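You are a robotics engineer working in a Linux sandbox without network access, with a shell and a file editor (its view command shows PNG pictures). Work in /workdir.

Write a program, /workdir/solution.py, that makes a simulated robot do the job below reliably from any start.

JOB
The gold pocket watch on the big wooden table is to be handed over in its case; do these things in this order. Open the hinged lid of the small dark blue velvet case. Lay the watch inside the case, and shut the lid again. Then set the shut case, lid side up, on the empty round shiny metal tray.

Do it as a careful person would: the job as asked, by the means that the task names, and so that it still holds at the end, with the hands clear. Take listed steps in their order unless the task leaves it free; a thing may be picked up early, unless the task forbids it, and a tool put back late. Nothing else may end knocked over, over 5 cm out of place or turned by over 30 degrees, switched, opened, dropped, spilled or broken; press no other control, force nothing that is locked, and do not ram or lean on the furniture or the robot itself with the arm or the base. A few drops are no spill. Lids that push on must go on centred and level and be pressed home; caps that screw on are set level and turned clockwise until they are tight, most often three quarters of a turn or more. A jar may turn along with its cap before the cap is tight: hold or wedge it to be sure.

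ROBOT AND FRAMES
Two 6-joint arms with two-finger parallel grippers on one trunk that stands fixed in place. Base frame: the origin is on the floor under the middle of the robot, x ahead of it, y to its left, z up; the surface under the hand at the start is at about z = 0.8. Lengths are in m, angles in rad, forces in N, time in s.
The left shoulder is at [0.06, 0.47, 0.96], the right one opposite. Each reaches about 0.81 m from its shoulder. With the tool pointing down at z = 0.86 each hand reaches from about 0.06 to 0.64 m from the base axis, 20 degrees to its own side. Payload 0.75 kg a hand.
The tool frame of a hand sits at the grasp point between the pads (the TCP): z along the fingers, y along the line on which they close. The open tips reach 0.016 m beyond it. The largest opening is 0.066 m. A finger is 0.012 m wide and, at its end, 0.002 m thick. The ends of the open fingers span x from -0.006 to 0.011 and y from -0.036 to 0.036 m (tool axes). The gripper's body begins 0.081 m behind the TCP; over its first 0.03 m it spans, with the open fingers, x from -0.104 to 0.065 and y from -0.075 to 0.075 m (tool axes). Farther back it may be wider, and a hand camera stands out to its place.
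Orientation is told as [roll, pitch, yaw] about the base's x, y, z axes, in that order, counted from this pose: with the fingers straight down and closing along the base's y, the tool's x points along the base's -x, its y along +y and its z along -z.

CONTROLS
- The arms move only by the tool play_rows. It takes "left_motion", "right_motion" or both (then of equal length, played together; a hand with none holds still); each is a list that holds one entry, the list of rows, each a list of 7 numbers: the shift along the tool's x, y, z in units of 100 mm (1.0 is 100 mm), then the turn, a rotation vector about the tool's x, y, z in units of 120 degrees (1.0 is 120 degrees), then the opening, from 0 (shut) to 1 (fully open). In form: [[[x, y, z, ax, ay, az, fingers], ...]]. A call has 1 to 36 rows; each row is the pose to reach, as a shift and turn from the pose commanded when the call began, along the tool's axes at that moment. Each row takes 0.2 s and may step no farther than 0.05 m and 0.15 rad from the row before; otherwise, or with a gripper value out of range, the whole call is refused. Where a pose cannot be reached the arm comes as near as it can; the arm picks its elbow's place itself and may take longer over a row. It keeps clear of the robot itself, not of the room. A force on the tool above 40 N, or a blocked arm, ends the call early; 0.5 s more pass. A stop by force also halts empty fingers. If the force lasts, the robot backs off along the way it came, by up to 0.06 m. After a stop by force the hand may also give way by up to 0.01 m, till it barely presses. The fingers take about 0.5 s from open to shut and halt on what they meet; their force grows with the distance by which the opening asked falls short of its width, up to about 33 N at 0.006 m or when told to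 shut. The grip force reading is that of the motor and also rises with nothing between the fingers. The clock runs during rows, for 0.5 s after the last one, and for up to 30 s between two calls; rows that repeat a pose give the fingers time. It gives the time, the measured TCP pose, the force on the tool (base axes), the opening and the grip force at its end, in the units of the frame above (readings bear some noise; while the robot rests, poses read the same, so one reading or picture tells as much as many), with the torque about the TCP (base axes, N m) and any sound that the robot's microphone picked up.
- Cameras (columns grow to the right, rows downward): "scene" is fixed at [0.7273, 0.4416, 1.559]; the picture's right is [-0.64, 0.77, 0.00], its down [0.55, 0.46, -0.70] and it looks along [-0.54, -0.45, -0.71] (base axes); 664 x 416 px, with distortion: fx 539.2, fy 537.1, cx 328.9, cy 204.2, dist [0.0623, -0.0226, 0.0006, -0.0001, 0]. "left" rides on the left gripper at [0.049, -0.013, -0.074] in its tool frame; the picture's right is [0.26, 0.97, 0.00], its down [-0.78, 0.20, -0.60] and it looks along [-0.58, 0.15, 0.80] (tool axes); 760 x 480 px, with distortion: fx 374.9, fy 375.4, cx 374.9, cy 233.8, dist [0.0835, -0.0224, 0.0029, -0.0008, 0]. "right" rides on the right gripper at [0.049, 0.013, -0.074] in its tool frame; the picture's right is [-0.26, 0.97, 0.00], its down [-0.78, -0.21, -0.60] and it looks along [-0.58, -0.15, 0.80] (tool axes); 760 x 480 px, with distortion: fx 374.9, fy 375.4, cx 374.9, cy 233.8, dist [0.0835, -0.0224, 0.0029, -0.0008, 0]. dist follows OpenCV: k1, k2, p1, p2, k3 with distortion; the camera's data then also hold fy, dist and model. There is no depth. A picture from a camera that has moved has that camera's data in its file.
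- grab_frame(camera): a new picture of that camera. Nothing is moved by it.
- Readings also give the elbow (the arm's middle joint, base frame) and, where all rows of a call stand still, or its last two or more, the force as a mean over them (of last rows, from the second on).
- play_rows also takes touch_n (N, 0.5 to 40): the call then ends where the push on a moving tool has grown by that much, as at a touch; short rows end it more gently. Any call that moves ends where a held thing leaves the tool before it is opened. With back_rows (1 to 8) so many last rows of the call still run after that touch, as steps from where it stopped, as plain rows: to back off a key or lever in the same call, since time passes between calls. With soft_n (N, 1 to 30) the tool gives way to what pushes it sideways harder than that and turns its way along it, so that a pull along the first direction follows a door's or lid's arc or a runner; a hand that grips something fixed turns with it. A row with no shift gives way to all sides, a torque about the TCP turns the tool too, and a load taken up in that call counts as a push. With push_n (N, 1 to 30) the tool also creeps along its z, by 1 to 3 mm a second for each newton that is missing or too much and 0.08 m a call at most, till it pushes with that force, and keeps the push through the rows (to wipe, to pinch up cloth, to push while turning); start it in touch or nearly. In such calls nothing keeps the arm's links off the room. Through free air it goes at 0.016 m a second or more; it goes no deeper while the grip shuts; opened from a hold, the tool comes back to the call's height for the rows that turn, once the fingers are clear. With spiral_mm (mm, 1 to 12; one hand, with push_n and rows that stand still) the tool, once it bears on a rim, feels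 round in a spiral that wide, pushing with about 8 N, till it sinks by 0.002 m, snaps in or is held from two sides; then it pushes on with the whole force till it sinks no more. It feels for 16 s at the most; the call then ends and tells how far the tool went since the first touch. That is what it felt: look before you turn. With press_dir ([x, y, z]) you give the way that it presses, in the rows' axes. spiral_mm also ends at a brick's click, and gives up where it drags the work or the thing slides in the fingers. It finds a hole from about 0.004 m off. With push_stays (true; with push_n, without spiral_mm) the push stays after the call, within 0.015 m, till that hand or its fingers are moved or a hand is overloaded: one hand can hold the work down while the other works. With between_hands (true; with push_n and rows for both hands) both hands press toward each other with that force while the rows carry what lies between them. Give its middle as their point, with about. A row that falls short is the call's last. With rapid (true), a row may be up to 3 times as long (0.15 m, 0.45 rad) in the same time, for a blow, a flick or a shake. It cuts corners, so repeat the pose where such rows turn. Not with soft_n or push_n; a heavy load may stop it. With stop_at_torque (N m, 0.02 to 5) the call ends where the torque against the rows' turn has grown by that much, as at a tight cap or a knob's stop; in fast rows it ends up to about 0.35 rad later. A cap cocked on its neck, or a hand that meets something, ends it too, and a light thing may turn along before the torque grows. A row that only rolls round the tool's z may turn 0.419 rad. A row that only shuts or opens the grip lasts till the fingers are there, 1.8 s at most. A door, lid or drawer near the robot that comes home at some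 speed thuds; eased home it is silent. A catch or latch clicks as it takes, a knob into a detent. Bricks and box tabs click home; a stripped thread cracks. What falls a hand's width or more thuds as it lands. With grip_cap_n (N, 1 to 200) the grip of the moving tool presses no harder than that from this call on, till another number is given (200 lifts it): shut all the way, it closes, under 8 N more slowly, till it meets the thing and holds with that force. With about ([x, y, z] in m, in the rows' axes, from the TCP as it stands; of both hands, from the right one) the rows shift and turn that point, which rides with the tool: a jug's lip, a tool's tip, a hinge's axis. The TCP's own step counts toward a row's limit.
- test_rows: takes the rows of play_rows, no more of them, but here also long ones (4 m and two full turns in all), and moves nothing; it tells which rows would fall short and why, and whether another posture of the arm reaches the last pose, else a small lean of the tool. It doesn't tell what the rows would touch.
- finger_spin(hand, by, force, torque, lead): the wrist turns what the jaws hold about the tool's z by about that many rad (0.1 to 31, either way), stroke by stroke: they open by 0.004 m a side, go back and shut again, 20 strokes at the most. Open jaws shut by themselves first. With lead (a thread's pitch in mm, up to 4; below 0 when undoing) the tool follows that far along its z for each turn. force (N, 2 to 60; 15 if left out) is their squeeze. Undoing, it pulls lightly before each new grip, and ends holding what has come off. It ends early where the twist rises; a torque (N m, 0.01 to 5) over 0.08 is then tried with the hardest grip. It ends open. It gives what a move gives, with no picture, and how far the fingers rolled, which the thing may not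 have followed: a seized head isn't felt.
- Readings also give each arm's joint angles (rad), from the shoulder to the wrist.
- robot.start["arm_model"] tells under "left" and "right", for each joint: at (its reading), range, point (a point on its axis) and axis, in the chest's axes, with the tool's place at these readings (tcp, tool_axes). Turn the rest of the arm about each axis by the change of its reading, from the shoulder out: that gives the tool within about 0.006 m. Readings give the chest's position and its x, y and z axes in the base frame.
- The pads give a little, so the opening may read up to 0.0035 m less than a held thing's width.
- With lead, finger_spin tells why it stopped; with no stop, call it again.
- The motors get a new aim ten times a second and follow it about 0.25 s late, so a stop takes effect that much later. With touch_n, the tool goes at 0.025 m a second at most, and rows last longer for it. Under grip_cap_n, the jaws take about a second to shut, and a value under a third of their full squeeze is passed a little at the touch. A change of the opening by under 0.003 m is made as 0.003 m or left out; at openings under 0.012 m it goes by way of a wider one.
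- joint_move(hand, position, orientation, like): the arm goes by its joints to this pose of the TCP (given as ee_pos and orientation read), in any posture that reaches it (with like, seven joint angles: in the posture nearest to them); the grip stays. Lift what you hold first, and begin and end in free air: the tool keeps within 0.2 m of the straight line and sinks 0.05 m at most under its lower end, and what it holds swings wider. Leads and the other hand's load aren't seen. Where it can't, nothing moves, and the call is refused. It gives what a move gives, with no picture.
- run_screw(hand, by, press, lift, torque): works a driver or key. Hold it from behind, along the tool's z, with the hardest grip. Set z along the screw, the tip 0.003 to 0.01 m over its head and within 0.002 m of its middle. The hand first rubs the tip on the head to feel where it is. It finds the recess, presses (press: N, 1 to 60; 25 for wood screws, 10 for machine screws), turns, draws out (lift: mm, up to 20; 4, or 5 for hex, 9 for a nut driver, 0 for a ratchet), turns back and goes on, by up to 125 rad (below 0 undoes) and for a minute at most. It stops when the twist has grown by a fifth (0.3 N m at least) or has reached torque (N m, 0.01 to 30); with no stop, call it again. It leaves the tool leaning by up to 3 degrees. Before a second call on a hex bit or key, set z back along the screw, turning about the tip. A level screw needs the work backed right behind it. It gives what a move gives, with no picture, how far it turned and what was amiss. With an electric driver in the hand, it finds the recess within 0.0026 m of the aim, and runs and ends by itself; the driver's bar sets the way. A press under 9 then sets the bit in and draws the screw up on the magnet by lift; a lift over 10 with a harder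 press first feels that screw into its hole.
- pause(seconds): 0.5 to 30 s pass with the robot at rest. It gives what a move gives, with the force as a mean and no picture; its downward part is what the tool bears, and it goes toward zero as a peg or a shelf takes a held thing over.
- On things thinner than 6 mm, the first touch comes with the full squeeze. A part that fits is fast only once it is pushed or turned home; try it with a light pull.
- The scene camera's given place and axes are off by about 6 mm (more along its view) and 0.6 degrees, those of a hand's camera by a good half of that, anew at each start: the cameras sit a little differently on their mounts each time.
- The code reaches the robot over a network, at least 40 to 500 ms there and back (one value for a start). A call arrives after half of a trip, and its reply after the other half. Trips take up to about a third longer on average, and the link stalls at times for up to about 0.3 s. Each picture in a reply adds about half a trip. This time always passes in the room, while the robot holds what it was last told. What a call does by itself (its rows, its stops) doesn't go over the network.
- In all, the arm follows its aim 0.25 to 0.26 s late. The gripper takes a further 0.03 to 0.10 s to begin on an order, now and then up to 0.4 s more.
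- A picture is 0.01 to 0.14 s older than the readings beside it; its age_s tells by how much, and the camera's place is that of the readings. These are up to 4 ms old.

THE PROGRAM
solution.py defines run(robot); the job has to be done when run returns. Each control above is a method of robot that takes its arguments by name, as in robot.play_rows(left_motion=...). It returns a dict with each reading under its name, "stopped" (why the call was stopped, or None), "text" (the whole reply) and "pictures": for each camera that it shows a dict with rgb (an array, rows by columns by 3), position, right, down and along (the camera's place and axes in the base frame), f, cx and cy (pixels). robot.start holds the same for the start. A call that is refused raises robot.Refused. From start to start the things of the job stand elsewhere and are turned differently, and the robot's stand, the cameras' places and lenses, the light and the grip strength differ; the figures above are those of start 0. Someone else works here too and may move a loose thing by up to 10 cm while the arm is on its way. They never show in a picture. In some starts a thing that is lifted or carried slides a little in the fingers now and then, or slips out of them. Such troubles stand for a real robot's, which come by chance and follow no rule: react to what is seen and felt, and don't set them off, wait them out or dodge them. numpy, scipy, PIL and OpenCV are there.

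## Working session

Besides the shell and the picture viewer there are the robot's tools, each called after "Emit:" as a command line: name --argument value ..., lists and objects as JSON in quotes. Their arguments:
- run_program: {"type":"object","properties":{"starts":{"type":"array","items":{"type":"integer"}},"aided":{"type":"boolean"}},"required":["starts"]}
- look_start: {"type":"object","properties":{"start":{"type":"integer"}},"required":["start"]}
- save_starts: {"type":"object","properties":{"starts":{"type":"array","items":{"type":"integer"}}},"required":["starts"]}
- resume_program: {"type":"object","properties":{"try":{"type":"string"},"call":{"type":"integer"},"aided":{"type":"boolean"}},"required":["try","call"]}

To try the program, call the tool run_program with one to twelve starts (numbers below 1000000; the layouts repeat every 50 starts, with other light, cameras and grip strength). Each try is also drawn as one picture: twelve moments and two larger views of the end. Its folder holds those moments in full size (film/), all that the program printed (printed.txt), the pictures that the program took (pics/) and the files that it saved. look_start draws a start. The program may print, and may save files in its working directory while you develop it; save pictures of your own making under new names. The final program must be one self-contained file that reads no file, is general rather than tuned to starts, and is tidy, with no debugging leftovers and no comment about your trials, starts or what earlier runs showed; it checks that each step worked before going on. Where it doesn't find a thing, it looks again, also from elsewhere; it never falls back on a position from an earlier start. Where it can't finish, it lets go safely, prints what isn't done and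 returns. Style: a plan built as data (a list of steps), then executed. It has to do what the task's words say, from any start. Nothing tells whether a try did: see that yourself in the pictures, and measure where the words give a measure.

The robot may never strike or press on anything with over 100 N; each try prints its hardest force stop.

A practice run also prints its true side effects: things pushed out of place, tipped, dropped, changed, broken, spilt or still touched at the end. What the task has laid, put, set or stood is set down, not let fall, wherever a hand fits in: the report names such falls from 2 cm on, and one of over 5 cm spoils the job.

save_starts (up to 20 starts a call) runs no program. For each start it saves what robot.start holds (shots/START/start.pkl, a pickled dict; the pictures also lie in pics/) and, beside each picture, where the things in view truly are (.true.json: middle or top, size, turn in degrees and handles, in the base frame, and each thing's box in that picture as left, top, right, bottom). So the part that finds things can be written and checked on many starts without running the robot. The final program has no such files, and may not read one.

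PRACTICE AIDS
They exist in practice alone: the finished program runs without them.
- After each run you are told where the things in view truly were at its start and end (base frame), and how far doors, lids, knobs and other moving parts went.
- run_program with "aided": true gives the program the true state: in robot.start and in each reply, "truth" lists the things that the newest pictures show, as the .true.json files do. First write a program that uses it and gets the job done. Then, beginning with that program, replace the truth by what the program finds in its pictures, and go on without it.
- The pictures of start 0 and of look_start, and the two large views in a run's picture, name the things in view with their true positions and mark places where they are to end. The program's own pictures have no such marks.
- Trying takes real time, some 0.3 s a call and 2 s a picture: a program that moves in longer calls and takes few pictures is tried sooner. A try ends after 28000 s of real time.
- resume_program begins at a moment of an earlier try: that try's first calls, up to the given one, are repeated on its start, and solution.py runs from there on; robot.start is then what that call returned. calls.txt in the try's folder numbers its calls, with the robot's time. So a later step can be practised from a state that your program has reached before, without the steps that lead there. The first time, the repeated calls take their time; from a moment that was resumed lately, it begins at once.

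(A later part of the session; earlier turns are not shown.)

```bash
cd /workdir && ls && cat build.sh && cat src/a_base.py && cat src/b_arm.py
```

```text
an.py
an2.py
an3.py
an4.py
an5.py
an6.py
an7.py
an8.py
build.sh
fingfit.py
lg.py
lib0.py
mont.py
pics
runs
shots
solution.py
src
start0
summ.py
v
vis0.py
#!/bin/bash
# usage: build.sh file...   (parts after the core)
cd /workdir/src; cat a_base.py b_arm.py c_see.py "$@" > ../solution.py; python3 -c "import ast;ast.parse(open('../solution.py').read())"
"""Put the pocket watch into its case, shut the case and set it on the tray."""
import cv2
import numpy as np
from scipy.spatial.transform import Rotation

TABLE = 0.8
UP = np.array([0.0, 0.0, 1.0])
POINTING_DOWN = np.diag([-1.0, 1.0, -1.0])
JOINTS = [0, 1, 3, 4, 5, 6]     # the readings list seven joints, of which the third is fixed
FULL_OPENING = 0.066
TIP = np.array([0.0025, 0.0, 0.0157])   # middle of the fingertips, in the tool frame

# The case's frame: origin under its middle, x from the hinge to the tab, y along the hinge.
CASE_HALF = np.array([0.030, 0.045])
BASE_HEIGHT = 0.022
LID_TOP = 0.0353
HINGE = np.array([-0.030, 0.0, BASE_HEIGHT])
TAB = np.array([0.034, 0.0, 0.024])
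LID_OPEN = np.radians(100)


class Setback(Exception):
    """A step did not work out; it may be tried again."""


# ---------------------------------------------------------------- geometry

def turn(vector):
    return cv2.Rodrigues(np.asarray(vector, float))[0]


def turn_of(matrix):
    return Rotation.from_matrix(matrix).as_rotvec()


def about_z(angle):
    return turn([0.0, 0.0, angle])


def about_y(angle):
    return turn([0.0, angle, 0.0])


def heading(angle):
    return np.array([np.cos(angle), np.sin(angle), 0.0])


def wrap(angle):
    return (angle + np.pi) % (2 * np.pi) - np.pi


def norm(vector, axis=None):
    return np.linalg.norm(vector, axis=axis)


class Pose:
    def __init__(self, place, axes):
        self.p = np.asarray(place, float)
        self.R = np.asarray(axes, float)

    def __matmul__(self, other):
        return Pose(self.p + self.R @ other.p, self.R @ other.R)

    def inverse(self):
        return Pose(-self.R.T @ self.p, self.R.T)

    def apply(self, points):
        return np.asarray(points, float) @ self.R.T + self.p

    def local(self, points):
        return (np.asarray(points, float) - self.p) @ self.R

    def shifted(self, by):
        return Pose(self.p + by, self.R)

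    def raised(self, height):
        return self.shifted(height * UP)

    def nudged(self, twist):
        return Pose(self.p + twist[:3], turn(twist[3:]) @ self.R)

    def twist_to(self, other):
        return np.r_[other.p - self.p, turn_of(other.R @ self.R.T)]


def tips_at(place, axes):
    """The tool pose that puts the middle of the fingertips at a place."""
    return Pose(np.asarray(place, float) - axes @ TIP, axes)


def line(start, end, spacing=0.02):
    twist = start.twist_to(end)
    count = int(max(norm(twist[:3]) / spacing, norm(twist[3:]) / 0.15)) + 1
    return [start.nudged(twist * k / count) for k in range(1, count + 1)]


# ---------------------------------------------------------------- what is believed

class Belief:
    """One Gaussian over the arms' errors, the scene camera's error and the things' poses."""

    ARM_SPREAD = [0.008] * 3 + [0.045] * 3 + [0.004, 0.004, 0.002] + [0.0015] * 3
    SLACK = np.array([0.0012] * 3 + [0.005] * 3)
    BLOCKS = {
        "left": ARM_SPREAD + list(SLACK),       # joint offsets, base shift, tool shift, slack
        "right": ARM_SPREAD + list(SLACK),
        "scene": [0.005] * 3 + [0.008] * 3,
        "case": [1.0] * 7,                      # place, two tilts, yaw, lid angle
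        "watch": [1.0] * 6,
        "tray": [1.0] * 6,
    }

    def __init__(self):
        ends = np.cumsum([len(block) for block in self.BLOCKS.values()])
        self.index = {name: np.arange(end - len(block), end)
                      for (name, block), end in zip(self.BLOCKS.items(), ends)}
        self.cov = np.diag(np.concatenate(list(self.BLOCKS.values())) ** 2)
        self.mean = np.zeros(len(self.cov))

    def __getitem__(self, name):
        return self.mean[self.index[name]]

    def copy(self):
        other = Belief()
        other.adopt(self)
        return other

    def adopt(self, other):
        self.mean, self.cov = other.mean.copy(), other.cov.copy()

    def pose(self, name):
        return thing_pose(self[name])

    def assume(self, name, values, spread):
        index = self.index[name]
        self.mean[index] = values
        self.cov[index, :] = self.cov[:, index] = 0
        self.cov[index, index] = np.square(spread)

    def loosen(self, name, spread):
        index = self.index[name]
        self.cov[index, index] += np.square(spread)

    def arm_moved(self, side, amount):
        """What the joint offsets don't explain is forgotten as the posture changes."""
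        index = self.index[side][12:]
        kept = np.exp(-amount)
        self.mean[index] *= kept
        self.cov[index, :] *= kept
        self.cov[:, index] *= kept
        self.cov[index, index] += (1 - kept ** 2) * self.SLACK ** 2


def thing_pose(values):
    return Pose(values[:3], turn([values[3], values[4], 0.0]) @ about_z(values[5]))


def pose_values(pose):
    up = pose.R[:, 2]
    lean = np.cross(UP, up)
    lean *= np.arctan2(norm(lean), up[2]) / max(norm(lean), 1e-9)
    level = turn(-lean) @ pose.R
    return np.r_[pose.p, lean[:2], np.arctan2(level[1, 0], level[0, 0])]


def lid_frame(angle):
    """Takes points of the shut lid to where they are at that angle, in the case's frame."""
    axes = about_y(-angle)
    return Pose(HINGE - axes @ HINGE, axes)


# ---------------------------------------------------------------- the arms

class Arm:
    """Kinematics and motion of one arm, in the true frame as far as the belief knows it.

    Each joint stands still within a band of commands round its angle. The band is tracked,
    and commands are given at that edge of it toward which the joint is to move.
    """

    def __init__(self, robot, side, belief):
        self.robot, self.side, self.belief = robot, side, belief
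        start = robot.start
        model = start["arm_model"][side]
        chest = Pose(start["chest position"], np.array(start["chest axes"]).T)
        self.zero = np.array(model["at"])[JOINTS]
        self.limits = np.array(model["range"])[JOINTS]
        self.points = chest.apply(np.array(model["point"])[JOINTS])
        self.axes = np.array(model["axis"])[JOINTS] @ chest.R.T
        self.axes /= norm(self.axes, axis=1)[:, None]
        tool_axes = Rotation.from_matrix(np.array(model["tool_axes"]).T).as_matrix()
        self.tool_zero = chest @ Pose(model["tcp"], tool_axes)
        self.shoulder = self.points[1]
        self.band_shift = np.zeros(6)
        self.band_scale = np.ones(6)
        self.edge = np.zeros(6)
        self.opening = FULL_OPENING
        self.q = self.zero
        self.take_readings(start)
        self.command = self.q + self.lag(self.q, self.edge)
        picture = start["pictures"][side]
        self.given_mount = self.read_pose.inverse() @ camera_pose(picture)
        self.mount = None

    # -- kinematics

    def chain(self, q):
        """The tool's pose by the readings' model, its Jacobian, and the joints' places."""
        axes, points = np.empty((6, 3)), np.empty((6, 3))
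        rotation, shift = np.eye(3), np.zeros(3)
        for k in range(6):
            axes[k], points[k] = rotation @ self.axes[k], rotation @ self.points[k] + shift
            rotation = rotation @ turn(self.axes[k] * (q[k] - self.zero[k]))
            shift = points[k] - rotation @ self.points[k]
        tool = Pose(shift, rotation) @ self.tool_zero
        return tool, np.vstack([np.cross(axes, tool.p - points).T, axes.T]), points

    @staticmethod
    def error_map(tool, jacobian):
        """How the arm's block of the belief shifts and turns the tool."""
        blank = np.zeros((3, 3))
        return np.hstack([jacobian, np.r_[np.eye(3), blank], np.r_[tool.R, blank], np.eye(6)])

    def solve(self, goal, seed, true=True):
        """Joint angles near the seed that reach the goal, or None."""
        q = np.array(seed, float)
        for _ in range(30):
            tool, jacobian, _ = self.chain(q)
            if true:
                tool = tool.nudged(self.error_map(tool, jacobian) @ self.belief[self.side])
            miss = tool.twist_to(goal)
            if np.abs(miss).max() < 3e-5:
                return q
            step = np.linalg.solve(jacobian.T @ jacobian + 1e-5 * np.eye(6), jacobian.T @ miss)
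            q += step * min(1.0, 0.5 / np.abs(step).max())
        return None

    def margin(self, q):
        """How far a posture is from the joints' ends and from the stretched arm and wrist."""
        if q is None:
            return -1.0
        return min((q - self.limits[:, 0]).min() - 0.06, (self.limits[:, 1] - q).min() - 0.06,
                   q[2] - 0.36, q[4] - 0.2)

    def posture(self, goal):
        """The joint angles for a goal with the elbow up and the forearm unflipped, or None."""
        wrist = goal.p - 0.2 * goal.R[:, 2] - self.shoulder
        if norm(wrist) > 0.61:
            return None
        bearing = np.arctan2(wrist[1], wrist[0])
        seed = np.array([bearing * self.axes[0, 2], 0.45, 1.5, 0.0, 1.2, 0.0])
        tool, jacobian, _ = self.chain(seed)
        seed[5] = jacobian[3:, 5] @ turn_of(goal.R @ tool.R.T)
        q = self.solve(goal, seed)
        if q is None:
            return None
        q[5] = wrap(q[5])
        return q if self.margin(q) > 0 else None

    def track(self, poses, seed=None):
        """The joint angles along a run of poses, or None where one is out of reach."""
        q = self.q if seed is None else seed
        postures = []
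        for pose in poses:
            q = self.solve(pose, q)
            if self.margin(q) < -0.04:
                return None
            postures.append(q)
        return postures

    def pose_at(self, q):
        tool, jacobian, _ = self.chain(q)
        return tool.nudged(self.error_map(tool, jacobian) @ self.belief[self.side])

    @property
    def pose(self):
        return self.pose_at(self.q)

    # -- the joints' dead band

    def band(self, q):
        points = self.chain(q)[2]
        reach = norm((points[4] - self.shoulder)[:2])
        half = np.array([0.004, 0.043 * reach, 0.0095, 0.002, 0.005, 0.004]) * self.band_scale
        middle = np.array([0.0, -0.048 * reach, -0.0065, 0.0, 0.001, 0.0]) + self.band_shift
        return middle, half

    def lag(self, q, edge):
        middle, half = self.band(q)
        return middle + edge * half

    def learn_band(self, before, old_edge, direction):
        """After a move in free air, a joint that has moved rests at an edge of its band."""
        middle, half = self.band(self.q)
        lag = self.command - self.q
        moved = (self.q - before) * direction > 0.002
        surprise = np.where(moved, lag - middle - direction * half, 0.0)
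        reversed_nearby = moved & (old_edge * direction < -0.8) & (np.abs(self.q - before).max() < 0.3)
        widening = np.where(reversed_nearby, 0.3 * surprise * direction / half, 0.0)
        self.band_scale = np.clip(self.band_scale * (1 + widening), 0.5, 1.8)
        middle, half = self.band(self.q)
        self.band_shift += 0.8 * np.where(moved, lag - middle - direction * half, 0.0)

    # -- moving

    def take_readings(self, reply):
        side = self.side
        axes = Rotation.from_euler("xyz", reply[side + "_orientation"]).as_matrix() @ POINTING_DOWN
        self.read_pose = Pose(reply[side + "_ee_pos"], axes)
        self.width = reply[side + "_grip_width"]
        self.force = np.array(reply[side + "_contact_force"])
        rough = np.array(reply[side + "_joint angles"])[JOINTS]
        exact = self.solve(self.read_pose, rough, true=False)
        self.set_posture(rough if exact is None or np.abs(exact - rough).max() > 0.01 else exact)

    def set_posture(self, q):
        self.belief.arm_moved(self.side, norm(q - self.q) / 0.7)
        self.q = q

    def swing(self, goal):
        """A move by the joints, in free air; afterwards the commanded pose is known exactly."""
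        angles = Rotation.from_matrix(goal.R @ POINTING_DOWN).as_euler("xyz")
        like = np.insert(self.posture(goal), 2, 0.0)
        self.take_readings(self.robot.joint_move(hand=self.side, position=goal.p.tolist(),
                                                 orientation=angles.tolist(), like=like.tolist()))
        self.command = self.solve(goal, self.q, true=False)
        middle, half = self.band(self.q)
        self.edge = np.clip((self.command - self.q - middle) / half, -1, 1)

    def timed(self, postures, speed):
        """One posture a row along a path, easing in and out."""
        path = np.array([self.q] + list(postures))
        tools = [self.chain(q)[0] for q in path]
        twists = np.array([a.twist_to(b) for a, b in zip(tools, tools[1:])])
        rows = np.max([norm(twists[:, :3], axis=1) / (0.2 * speed),
                       norm(twists[:, 3:], axis=1) / min(0.125, 1.6 * speed),
                       np.abs(np.diff(path, axis=0)).max(axis=1) / 0.2], axis=0)
        along = np.r_[0.0, np.cumsum(rows + 1e-9)]
        count = int(along[-1]) + 3
        pace = np.minimum(np.minimum(np.arange(1, count + 1) / 2, np.arange(count, 0, -1) / 3), 1.0)
        marks = np.cumsum(pace) / pace.sum() * along[-1]
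        return np.array([np.interp(marks, along, joint) for joint in path.T]).T

    def commands_for(self, postures):
        """The commands that lead through the postures; the first only takes up the bands."""
        edge, last, commands = self.edge.copy(), self.q.copy(), []
        for q in postures:
            moving = np.abs(q - last) > 0.0007
            edge = np.where(moving, np.sign(q - last), edge)
            last = np.where(moving, q, last)
            if not commands:
                commands.append(self.q + self.lag(self.q, edge))
            commands.append(q + self.lag(q, edge))
        return commands, np.where(np.abs(edge) == 1, edge, 0.0)

    def play(self, commands, opening, **options):
        """Sends commands as rows, in as many calls as it takes. Tells why it stopped, if it did."""
        commands = list(commands)
        tools = [self.chain(q)[0] for q in commands]
        while commands:
            origin = last = self.chain(self.command)[0]
            rows = []
            while commands and len(rows) < 36:
                twist = last.twist_to(tools[0])
                excess = max(norm(twist[:3]) / 0.049, norm(twist[3:]) / 0.147)
                if excess > 1:
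                    commands.insert(0, self.command + (commands[0] - self.command) / 2)
                    tools.insert(0, self.chain(commands[0])[0])
                    continue
                step = origin.inverse() @ tools[0]
                if norm(turn_of(step.R)) > 2.9:
                    break
                rows.append([*(step.p / 0.1), *(turn_of(step.R) / np.radians(120)), opening / FULL_OPENING])
                self.command, last = commands.pop(0), tools.pop(0)
            rows = np.array(rows).tolist()
            reply = self.robot.play_rows(**{self.side + "_motion": [rows]}, **options)
            self.opening = opening
            self.take_readings(reply)
            if reply["stopped"]:
                self.command = self.q + self.lag(self.q, self.edge)
                return reply["stopped"]
        return None

    def run(self, postures, speed=0.2, opening=None, free=True, **options):
        before, old_edge = self.q, self.edge
        commands, direction = self.commands_for(self.timed(postures, speed))
        self.edge = direction
        stopped = self.play(commands + commands[-1:], self.opening if opening is None else opening, **options)
        if free and not stopped and np.abs(self.q - postures[-1]).max() < 0.04:
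            self.learn_band(before, old_edge, direction)
        middle, half = self.band(self.q)
        edge = (self.command - self.q - middle) / half
        self.edge = np.where(np.abs(edge) > 0.85, np.sign(edge), edge)
        return stopped

    def follow(self, poses, speed=0.2, **options):
        postures = self.track(poses)
        if postures is None:
            raise Setback(f"the {self.side} arm cannot reach along its path")
        stopped = self.run(postures, speed, **options)
        if stopped:
            raise Setback(f"the {self.side} arm was stopped: {stopped}")

    def slide(self, goal, speed=0.1, **options):
        """A straight move."""
        self.follow(line(self.pose, goal), speed, **options)

    def settle(self, goal, within=0.0008, speed=0.06):
        """A straight move that is corrected until the readings agree with the goal."""
        for _ in range(4):
            miss = self.pose.twist_to(goal)
            if norm(miss[:3]) < within and norm(miss[3:]) < 0.015:
                return
            self.slide(goal, speed)

    def grip(self, opening, force=200):
        """Sets the fingers while the arm holds still; tells the opening reached."""
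        self.play([self.command] * 3, opening, grip_cap_n=force)
        return self.width
```

```bash
cd /workdir && cat src/c_see.py && cat src/z_dev.py && cat src/x_exp2.py
```

```text
# ---------------------------------------------------------------- pictures

def camera_pose(picture):
    axes = np.c_[picture["right"], picture["down"], picture["along"]]
    return Pose(picture["position"], Rotation.from_matrix(axes).as_matrix())


def finger_edges(width):
    """Points on the fingers' outline near the tips, with the edges' directions and outsides."""
    samples = []
    for side in (-1, 1):
        for back in np.linspace(0.002, 0.028, 14):
            samples.append([[0.0075 + 0.205 * back, side * (width / 2 + 0.0009 + 0.417 * back), TIP[2] - back],
                            [0.205, side * 0.417, -1], [1, side, 0]])
            samples.append([[-0.0025 - 0.339 * back, side * (width / 2 - 0.0004 + 0.088 * back), TIP[2] - back],
                            [-0.339, side * 0.088, -1], [-1, -0.3 * side, 0]])
        for x in np.linspace(-0.001, 0.006, 8):
            samples.append([[x, side * (width / 2 - 0.0004), TIP[2]], [1, 0, 0], [0, -side, 1]])
    return np.array(samples, float).transpose(1, 0, 2)


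def finger_bodies(width):
    """Convex parts that cover the fingers, in the tool frame."""
    bodies = []
    for side in (-1, 1):
        wedge = [[x, side * (width / 2 + y), TIP[2] - back]
                 for back in np.linspace(0, 0.065, 8)
                 for x in (0.0075 + 0.205 * back, -0.0025 - 0.339 * back)
                 for y in (-0.0004, 0.0009 + 0.417 * back)]
        root = [[x, side * (width / 2 + y), TIP[2] - back]
                for back, x in ((0.047, 0.0), (0.047, 0.018), (0.054, 0.026), (0.07, 0.026), (0.07, 0.0))
                for y in (0.003, 0.015, 0.027)]
        bodies += [np.array(wedge), np.array(root)]
    return bodies


class View:
    """A picture, and where its camera is for given values of its block of the belief."""

    def __init__(self, picture, arm=None):
        self.image = picture["rgb"].astype(np.float32)
        self.size = np.array(self.image.shape[1::-1])
        self.focal = np.array([picture["f"], picture["fy"]])
        self.centre = np.array([picture["cx"], picture["cy"]])
        self.distortion = np.array(picture["dist"], float)
        self.hidden = np.zeros(self.image.shape[:2], np.uint8)
        if arm is None:
            self.block, self.error_map = "scene", np.eye(6)
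            self.carrier, self.mount = camera_pose(picture), Pose(np.zeros(3), np.eye(3))
            return
        self.block = arm.side
        self.carrier = camera_pose(picture) @ arm.given_mount.inverse()
        self.error_map = arm.error_map(self.carrier, arm.chain(arm.q)[1])
        self.mount = arm.mount or arm.given_mount
        for body in finger_bodies(arm.width):
            self.hide(self.project(self.mount.local(body)))

    def hide(self, pixels, margin=4):
        hull = cv2.convexHull(np.clip(pixels, -3000, 3000).astype(np.int32))
        cv2.fillConvexPoly(self.hidden, hull, 1)
        cv2.polylines(self.hidden, [hull], True, 1, 2 * margin + 1)

    def camera(self, belief):
        return self.carrier.nudged(self.error_map @ belief[self.block]) @ self.mount

    def project(self, points):
        """Pixels of points given in the camera's frame."""
        flat = points[:, :2] / np.maximum(points[:, 2:], 0.005)
        x, y = np.clip(flat, -1.3, 1.3).T
        k1, k2, p1, p2, k3 = self.distortion
        r2 = np.minimum(x * x + y * y, 1.8)
        bent = flat * (1 + r2 * (k1 + r2 * (k2 + r2 * k3)))[:, None]
        bent += np.c_[2 * p1 * x * y + p2 * (r2 + 2 * x * x), p1 * (r2 + 2 * y * y) + 2 * p2 * x * y]
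        return bent * self.focal + self.centre

    def shows(self, pixels):
        inside = np.all((pixels > 3) & (pixels < self.size - 4), axis=1)
        column, row = np.clip(np.round(pixels), 0, self.size - 1).astype(int).T
        return inside & (self.hidden[row, column] == 0)

    def colours(self, pixels):
        pixels = pixels.astype(np.float32)
        grid = pixels if pixels.ndim == 3 else pixels[None]
        found = cv2.remap(self.image, grid, None, cv2.INTER_LINEAR, borderMode=cv2.BORDER_REPLICATE)
        return found if pixels.ndim == 3 else found[0]

    def profiles(self, pixels, normals, reach):
        """Colours across edges, every half pixel, smoothed along the edges."""
        offsets = np.arange(-reach, reach + 0.1, 0.5)
        across = pixels[:, None] + offsets[None, :, None] * normals[:, None]
        along = (normals[:, ::-1] * [-1, 1])[:, None]
        return offsets, np.mean([self.colours(across + k * along) for k in (-1.5, -0.5, 0.5, 1.5)], axis=0)


def blueness(colours):
    red, blue = colours[..., 0], colours[..., 2]
    return (blue - red) / (blue + red + 12)


def peak_offsets(offsets, slope, score):
    """The middle of the slope's peak nearest to the best score, for each profile."""
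    near = np.abs(offsets - offsets[score.argmax(axis=1)][:, None]) <= 1.6
    weight = slope * near
    return (weight * offsets).sum(axis=1) / (weight.sum(axis=1) + 1e-9)


def find_mount(view, arm):
    """Where the hand's camera truly sits, from the open fingers in its picture, or None."""
    points, directions, outsides = finger_edges(arm.width)
    stiffness = 1 / np.array([0.003] * 3 + [0.0035] * 3) ** 2
    twist = np.zeros(6)

    def pixels_of(places, change=0.0):
        return view.project(arm.given_mount.nudged(twist + change).local(places))

    for reach in (28, 20, 14, 9, 6, 4, 3, 3):
        pixels = pixels_of(points)
        normals = (pixels_of(points + 1e-4 * directions) - pixels)[:, ::-1] * [-1, 1]
        normals /= norm(normals, axis=1)[:, None]
        normals *= np.sign(((pixels_of(points + 1e-4 * outsides) - pixels) * normals).sum(axis=1))[:, None]
        offsets, colours = view.profiles(pixels, normals, reach)
        slope = np.maximum(colours[:, 2:, 0] - colours[:, :-2, 0], 0)
        miss = peak_offsets(offsets[1:-1], slope, slope)
        weight = (slope.max(axis=1) > 8) / (1 + (4 * miss / reach) ** 2)
        rates = np.array([((pixels_of(points, step) - pixels) * normals).sum(axis=1) / 1e-6
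                          for step in 1e-6 * np.eye(6)]).T
        twist = twist + np.linalg.solve(rates.T @ (rates * weight[:, None]) + np.diag(stiffness),
                                        rates.T @ (weight * miss) - stiffness * twist)
    good = (np.abs(miss) < 0.7) & (weight > 0)
    if good.mean() > 0.85 and good[np.abs(points[:, 2] - TIP[2]) < 1e-6].mean() > 0.75:
        return arm.given_mount.nudged(twist)
    return None


# ---------------------------------------------------------------- fitting outlines to pictures

def sphere_points(count):
    height = 1 - (2 * np.arange(count) + 1) / count
    angle = 2.39996 * np.arange(count)
    ring = np.sqrt(1 - height ** 2)
    return np.r_[np.c_[ring * np.cos(angle), ring * np.sin(angle), height], np.eye(3), -np.eye(3)]


def rounded_box(low, high, radius):
    ball = sphere_points(300)
    return np.where(ball > 0, np.array(high) - radius, np.array(low) + radius) + radius * ball


def hull_samples(points, pixels, spacing=4):
    """Points along the outline of a convex body, the outward normals there, and the outline."""
    order = cv2.convexHull(pixels.astype(np.float32), returnPoints=False).ravel()
    corners, places = pixels[np.r_[order, order[0]]], points[np.r_[order, order[0]]]
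    sides = np.diff(corners, axis=0)
    along = np.r_[0, np.cumsum(norm(sides, axis=1))]
    count = int(np.clip(along[-1] / spacing, 24, 200))
    marks = (np.arange(count) + 0.5) * along[-1] / count
    side = np.searchsorted(along, marks) - 1
    normals = sides[side, ::-1] * [1, -1] / norm(sides[side], axis=1)[:, None]
    normals *= np.sign(((corners[side] - corners.mean(axis=0)) * normals).sum(axis=1))[:, None]
    samples = np.array([np.interp(marks, along, coordinate) for coordinate in places.T]).T
    return samples, normals, corners.astype(np.float32)


def depth_inside(outline, pixels):
    return np.array([cv2.pointPolygonTest(outline, (float(u), float(v)), True) for u, v in pixels])


class CaseModel:
    """The outline of the blue base and lid against whatever is behind them."""

    name = "case"
    BASE = rounded_box([*-CASE_HALF, 0], [*CASE_HALF, BASE_HEIGHT], 0.0016)
    LID = rounded_box([*-CASE_HALF, BASE_HEIGHT], [*CASE_HALF, LID_TOP], 0.0054)
    TAB_BOX = rounded_box(TAB - [0.004, 0.009, 0.002], TAB + [0.004, 0.009, 0.002], 0.0005)

    @staticmethod
    def place(values, points):
        """Points come as x, y, z and a flag for those on the lid."""
        lifted = lid_frame(values[6]).apply(points[:, :3])
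        return thing_pose(values).apply(np.where(points[:, 3:] > 0, lifted, points[:, :3]))

    def samples(self, values, project):
        bodies = [np.c_[body, np.full(len(body), flag)]
                  for body, flag in ((self.BASE, 0), (self.LID, 1), (self.TAB_BOX, 1))]
        base, lid, tab = [hull_samples(body, project(self.place(values, body))) for body in bodies]
        points, normals = [], []
        for own, other in ((base, lid), (lid, base)):
            pixels = project(self.place(values, own[0]))
            free = (depth_inside(other[2], pixels) < 0) & (depth_inside(tab[2], pixels) < -2)
            points.append(own[0][free])
            normals.append(own[1][free])
        return np.concatenate(points), np.concatenate(normals)

    @staticmethod
    def edges(view, pixels, normals, points, reach):
        offsets, colours = view.profiles(pixels, normals, reach + 3)
        blue, red = blueness(colours), colours[..., 0]
        inner, outer = blue[:, :-12], blue[:, 12:]
        slope = np.maximum(red[:, 7:-5] - red[:, 5:-7], 0)
        score = slope * ((inner > 0.02) & (outer < np.minimum(inner - 0.1, 0.04)) & (red[:, 12:] > red[:, :-12] + 5))
        return peak_offsets(offsets[6:-6], slope, score), score.max(axis=1) > 1.5


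class Fit:
    """The belief as it would be after fitting a model to a view, and how well that fits."""

    def __init__(self, belief, view, model, reach=30):
        own, thing = belief.index[view.block], belief.index[model.name]
        self.belief = belief.copy()
        self.share = self.seen = self.strain = 0.0
        information = np.linalg.inv(belief.cov)
        reaches = [int(r) for r in reach * 0.7 ** np.arange(12) if r > 4] + [4, 3, 3]
        for reach in reaches:
            state = np.r_[view.error_map @ self.belief[view.block], self.belief[model.name]]

            def pixels_of(points, change=0.0):
                moved = state + change
                camera = view.carrier.nudged(moved[:6]) @ view.mount
                return view.project(camera.local(model.place(moved[6:], points)))

            camera = view.camera(self.belief)
            points, normals = model.samples(state[6:], lambda places: view.project(camera.local(places)))
            pixels = pixels_of(points)
            shown = view.shows(pixels)
            if shown.sum() < 12:
                return
            points, normals, pixels = points[shown], normals[shown], pixels[shown]
            miss, found = model.edges(view, pixels, normals, points, reach)
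            found &= view.shows(pixels + miss[:, None] * normals)
            rates = np.array([((pixels_of(points, step) - pixels) * normals).sum(axis=1) / 1e-6
                              for step in 1e-6 * np.eye(len(state))]).T
            design = np.zeros((len(points), len(belief.mean)))
            design[:, own], design[:, thing] = rates[:, :6] @ view.error_map, rates[:, 6:]
            weight = found / (1 + (4 * miss / reach) ** 2) * 6 / reach ** 2
            self.belief.cov = np.linalg.inv(information + design.T @ (design * weight[:, None]))
            self.belief.mean = self.belief.mean + self.belief.cov @ (
                design.T @ (weight * miss) - information @ (self.belief.mean - belief.mean))
        self.belief.cov = (self.belief.cov + self.belief.cov.T) / 2
        change = self.belief.mean - belief.mean
        self.pixels, self.good = pixels, found & (np.abs(miss) < 1.2)
        self.share, self.seen = self.good.mean(), shown.mean()
        self.strain = np.sqrt(change @ information @ change)


# ---- DEV
import pickle as _pk, time as _tm
np.set_printoptions(precision=1,suppress=True,linewidth=200)
def TR(r,n):
    for t in r.get('truth') or []:
        if t['name']==n: return t
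class Spy:
    def __init__(s,robot): s.r=robot; s.start=robot.start; s.Refused=robot.Refused; s.log=[]; s.last=robot.start; s.n=0
    def __getattr__(s,name):
        def f(**k):
            r=getattr(s.r,name)(**k); s.n+=1
            if 't' in r: s.last=r
            s.truth=r
            s.log.append((name,k,{a:b for a,b in r.items() if a not in('text',)}))
            if r.get('stopped') or 'sound' in r['text'] or 'heard' in r['text']: print('  !',s.n,r.get('stopped'),[l for l in r['text'].split('\n') if 'sound' in l or 'heard' in l])
            return r
        return f
    def save(s): _pk.dump((s.start,s.log),open('log.pkl','wb'))
def tru(spy):
    c=TR(spy.truth,'velvet jewel case');l=TR(spy.truth,'jewel case lid');w=TR(spy.truth,'pocket watch')
    f=lambda t:t and (t['centre'],t['yaw'],t['tilt'])
    return f't={spy.last["t"]} #{spy.n} case {f(c)} lid {l and l["now"]} watch {f(w)}'
_k=[0]
def draw(view,fit,tag):
    im=cv2.cvtColor(view.image.astype('u1'),cv2.COLOR_RGB2BGR)
    if hasattr(fit,'pixels'):
        for p,g in zip(fit.pixels,fit.good): cv2.circle(im,tuple(np.int32(p*16)),14,(0,255,0) if g else (0,0,255),-1,cv2.LINE_AA,4)
    cs,_=cv2.findContours(view.hidden,cv2.RETR_LIST,cv2.CHAIN_APPROX_SIMPLE);cv2.drawContours(im,cs,-1,(255,128,0),1)
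    _k[0]+=1;cv2.imwrite(f'd{_k[0]:02d}_{tag}.jpg',im)
def run(robot0):
    robot=Spy(robot0)
    try: exp(robot)
    finally: robot.save()
def exp(robot):
    B=Belief(); s=robot.start; robot.truth=s
    arm=Arm(robot,'right',B); left=Arm(robot,'left',B)
    arm.mount=find_mount(View(s['pictures']['right'],arm),arm)
    c=TR(s,'velvet jewel case')
    B.assume('case',[*c['centre'][:2],TABLE,0,0,np.radians(c['yaw']-90),0],[.01,.01,1e-4,1e-4,1e-4,.05,1e-4])
    M=CaseModel()
    def look(tag,cam='right',reach=30):
        v=View(robot.grab_frame(camera=cam)['pictures'][cam],arm if cam=='right' else None); f=Fit(B,v,M,reach); draw(v,f,tag)
        if tag in('open','gripped') or f.share<.6: print(tag,'share %.2f strain %.1f'%(f.share,f.strain),np.degrees(f.belief['case'][6]).round(1))
        if f.share>.6: B.adopt(f.belief)
    left.swing(Pose([.3,.3,1.05],POINTING_DOWN))
    look('scene','scene',12)
    C=B.pose('case')
    def ax(tilt): return about_y(tilt)@np.diag([1.,-1,-1])
    g=C@tips_at([0.02,0,.10],ax(0))
    arm.swing(g.raised(.05)); arm.slide(g)
    look('top',reach=50)
    t0=np.radians(45)
    g=B.pose('case')@tips_at([0.06,0,.055],ax(t0)); arm.slide(g); look('front')
    arm.grip(0.034)
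    g=B.pose('case')@tips_at([0.047,0,.034],ax(t0)); arm.slide(g); look('near')
    G=tips_at([0.036,0,.0215],ax(t0))
    g=B.pose('case')@G; arm.slide(g,.04);arm.settle(g); look('at')
    print('grip',arm.grip(0,10),tru(robot)); look('gripped')
    C=B.pose('case'); G=C.inverse()@arm.pose; a0=0
    for a in (15,50,98):
        ps=[C@lid_frame(np.radians(x))@G for x in np.linspace(a0,a,7)[1:]];a0=a
        arm.follow(ps,.06,free=False); print(a,tru(robot))
        if a==50:
            arm.grip(0.03); robot.pause(seconds=2); print('let go',tru(robot)); arm.grip(0,10)
    arm.grip(0.034); print(tru(robot))
    arm.slide(arm.pose.shifted(-.03*arm.pose.R[:,2]+.02*UP),opening=FULL_OPENING)
    B.assume('case',np.r_[B['case'][:6],1.68],[.01,.01,1e-4,1e-4,1e-4,.05,.1])
    for p,t in (([0.02,0,.12],0),([0.04,0,.09],0.0),([0.06,0,.08],0.6)):
        arm.slide(C@tips_at(p,ax(t))); look('open')
    arm.slide(arm.pose.raised(.06))
    robot.extra=[]
    w=np.array(TR(robot.truth,'pocket watch')['centre']);w[2]=TABLE
    for yaw,t,d in((0.9,0,.07),(0.9,0,.04),(0.9,-.5,.04),(0.9,-.9,.03),(2.2,0,.03),(-.5,0,.03)):
        w=np.array(TR(robot.truth,'pocket watch')['centre'])
        R=about_z(yaw)@about_y(t)@POINTING_DOWN
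        try: arm.slide(arm.pose.raised(.02));arm.slide(tips_at(w-R[:,2]*d+R[:,0]*.01,R))
        except Setback as e: print(e); continue
        r=robot.grab_frame(camera='right'); v=View(r['pictures']['right'],arm); c=v.camera(B)
        robot.log.append(('watchview',(c.p,c.R),r))
```

```bash
cd /workdir && cat summ.py && cat an8.py && cat lg.py
```

```text
import json,pickle,glob,sys
for s in sorted(int(p.split('/')[1]) for p in glob.glob('shots/*')):
    th={}
    for c in ['scene','left','right']:
        for t in json.load(open(f'shots/{s}/pics/000_{c}.true.json'))['things']:
            th.setdefault(t['name'],t)
    d=pickle.load(open(f'shots/{s}/start.pkl','rb'))
    def g(n):
        t=th.get(n)
        return None if t is None else (t['centre'],t['size'],t['yaw'])
    lid=th.get('jewel case lid')
    print(s,'case',g('velvet jewel case'),'h',lid and lid['handles'],'p',lid and lid['pivot'],'\n   watch',g('pocket watch'),'tray',g('tarnished salver'), '\n   ',d['left_ee_pos'],d['right_ee_pos'],d['chest position'],d['pictures']['scene']['position'], [(n,t['centre'][:2]) for n,t in th.items() if 'centre' in t and t['centre'][0]<0.55 and n not in('velvet jewel case','jewel case lid','pocket watch','tarnished salver')])
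from lib0 import *
import sys
np.set_printoptions(precision=0,suppress=True,linewidth=200)
s,log=pickle.load(open(sys.argv[1]+'/log.pkl','rb'));h=sys.argv[4] if len(sys.argv)>4 else 'right'
K=Kin(s,h);p=R=None;qp=qcp=None
for i,(n,k,r) in enumerate(log):
    if n=='joint_move' and k['hand']==h: p=np.array(k['position']);R=Rof(k['orientation']);first=None
    elif n=='play_rows' and h+'_motion' in k:
        rows=np.array(k[h+'_motion'][0]);f=rows[0];first=(p+R@f[:3]*.1,R@rv(f[3:6]*2.0944));w=rows[-1];p=p+R@w[:3]*.1;R=R@rv(w[3:6]*2.0944)
    else: continue
    q=K.ik(np.array(r[h+'_ee_pos']),Rof(r[h+'_orientation']),np.array(r[h+'_joint angles'])[J6]);qc=K.ik(p,R,q)
    if qp is not None and int(sys.argv[2])<=i+1<=int(sys.argv[3]) and first:
        q1=K.ik(*first,qp);print(i+1,'takeup',(q1-qcp)*1000,'want',(qc-q1)*1000,'got',(q-qp)*1000,'lag',(qc-q)*1000)
    qp=q;qcp=qc
print(q*57.3)
import pickle,sys,numpy as np
s,log=pickle.load(open(sys.argv[1]+'/log.pkl','rb'))
a,b=int(sys.argv[2]),int(sys.argv[3]);h=sys.argv[4] if len(sys.argv)>4 else 'right'
for i,(n,k,r) in enumerate(log):
    if not a<=i+1<=b: continue
    T={t['name']:t for t in r.get('truth') or []}
    c=T.get('velvet jewel case');w=T.get('pocket watch');l=T.get('jewel case lid')
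    print(i+1,n[:4],r.get('t',''),r.get(h+'_ee_pos',''),r.get(h+'_grip_width',''),r.get(h+'_contact_force',''),c and (c['centre'],c['yaw'],c['tilt']),l and l['now'],w and (w['centre'],w['yaw'],w['tilt']))
```

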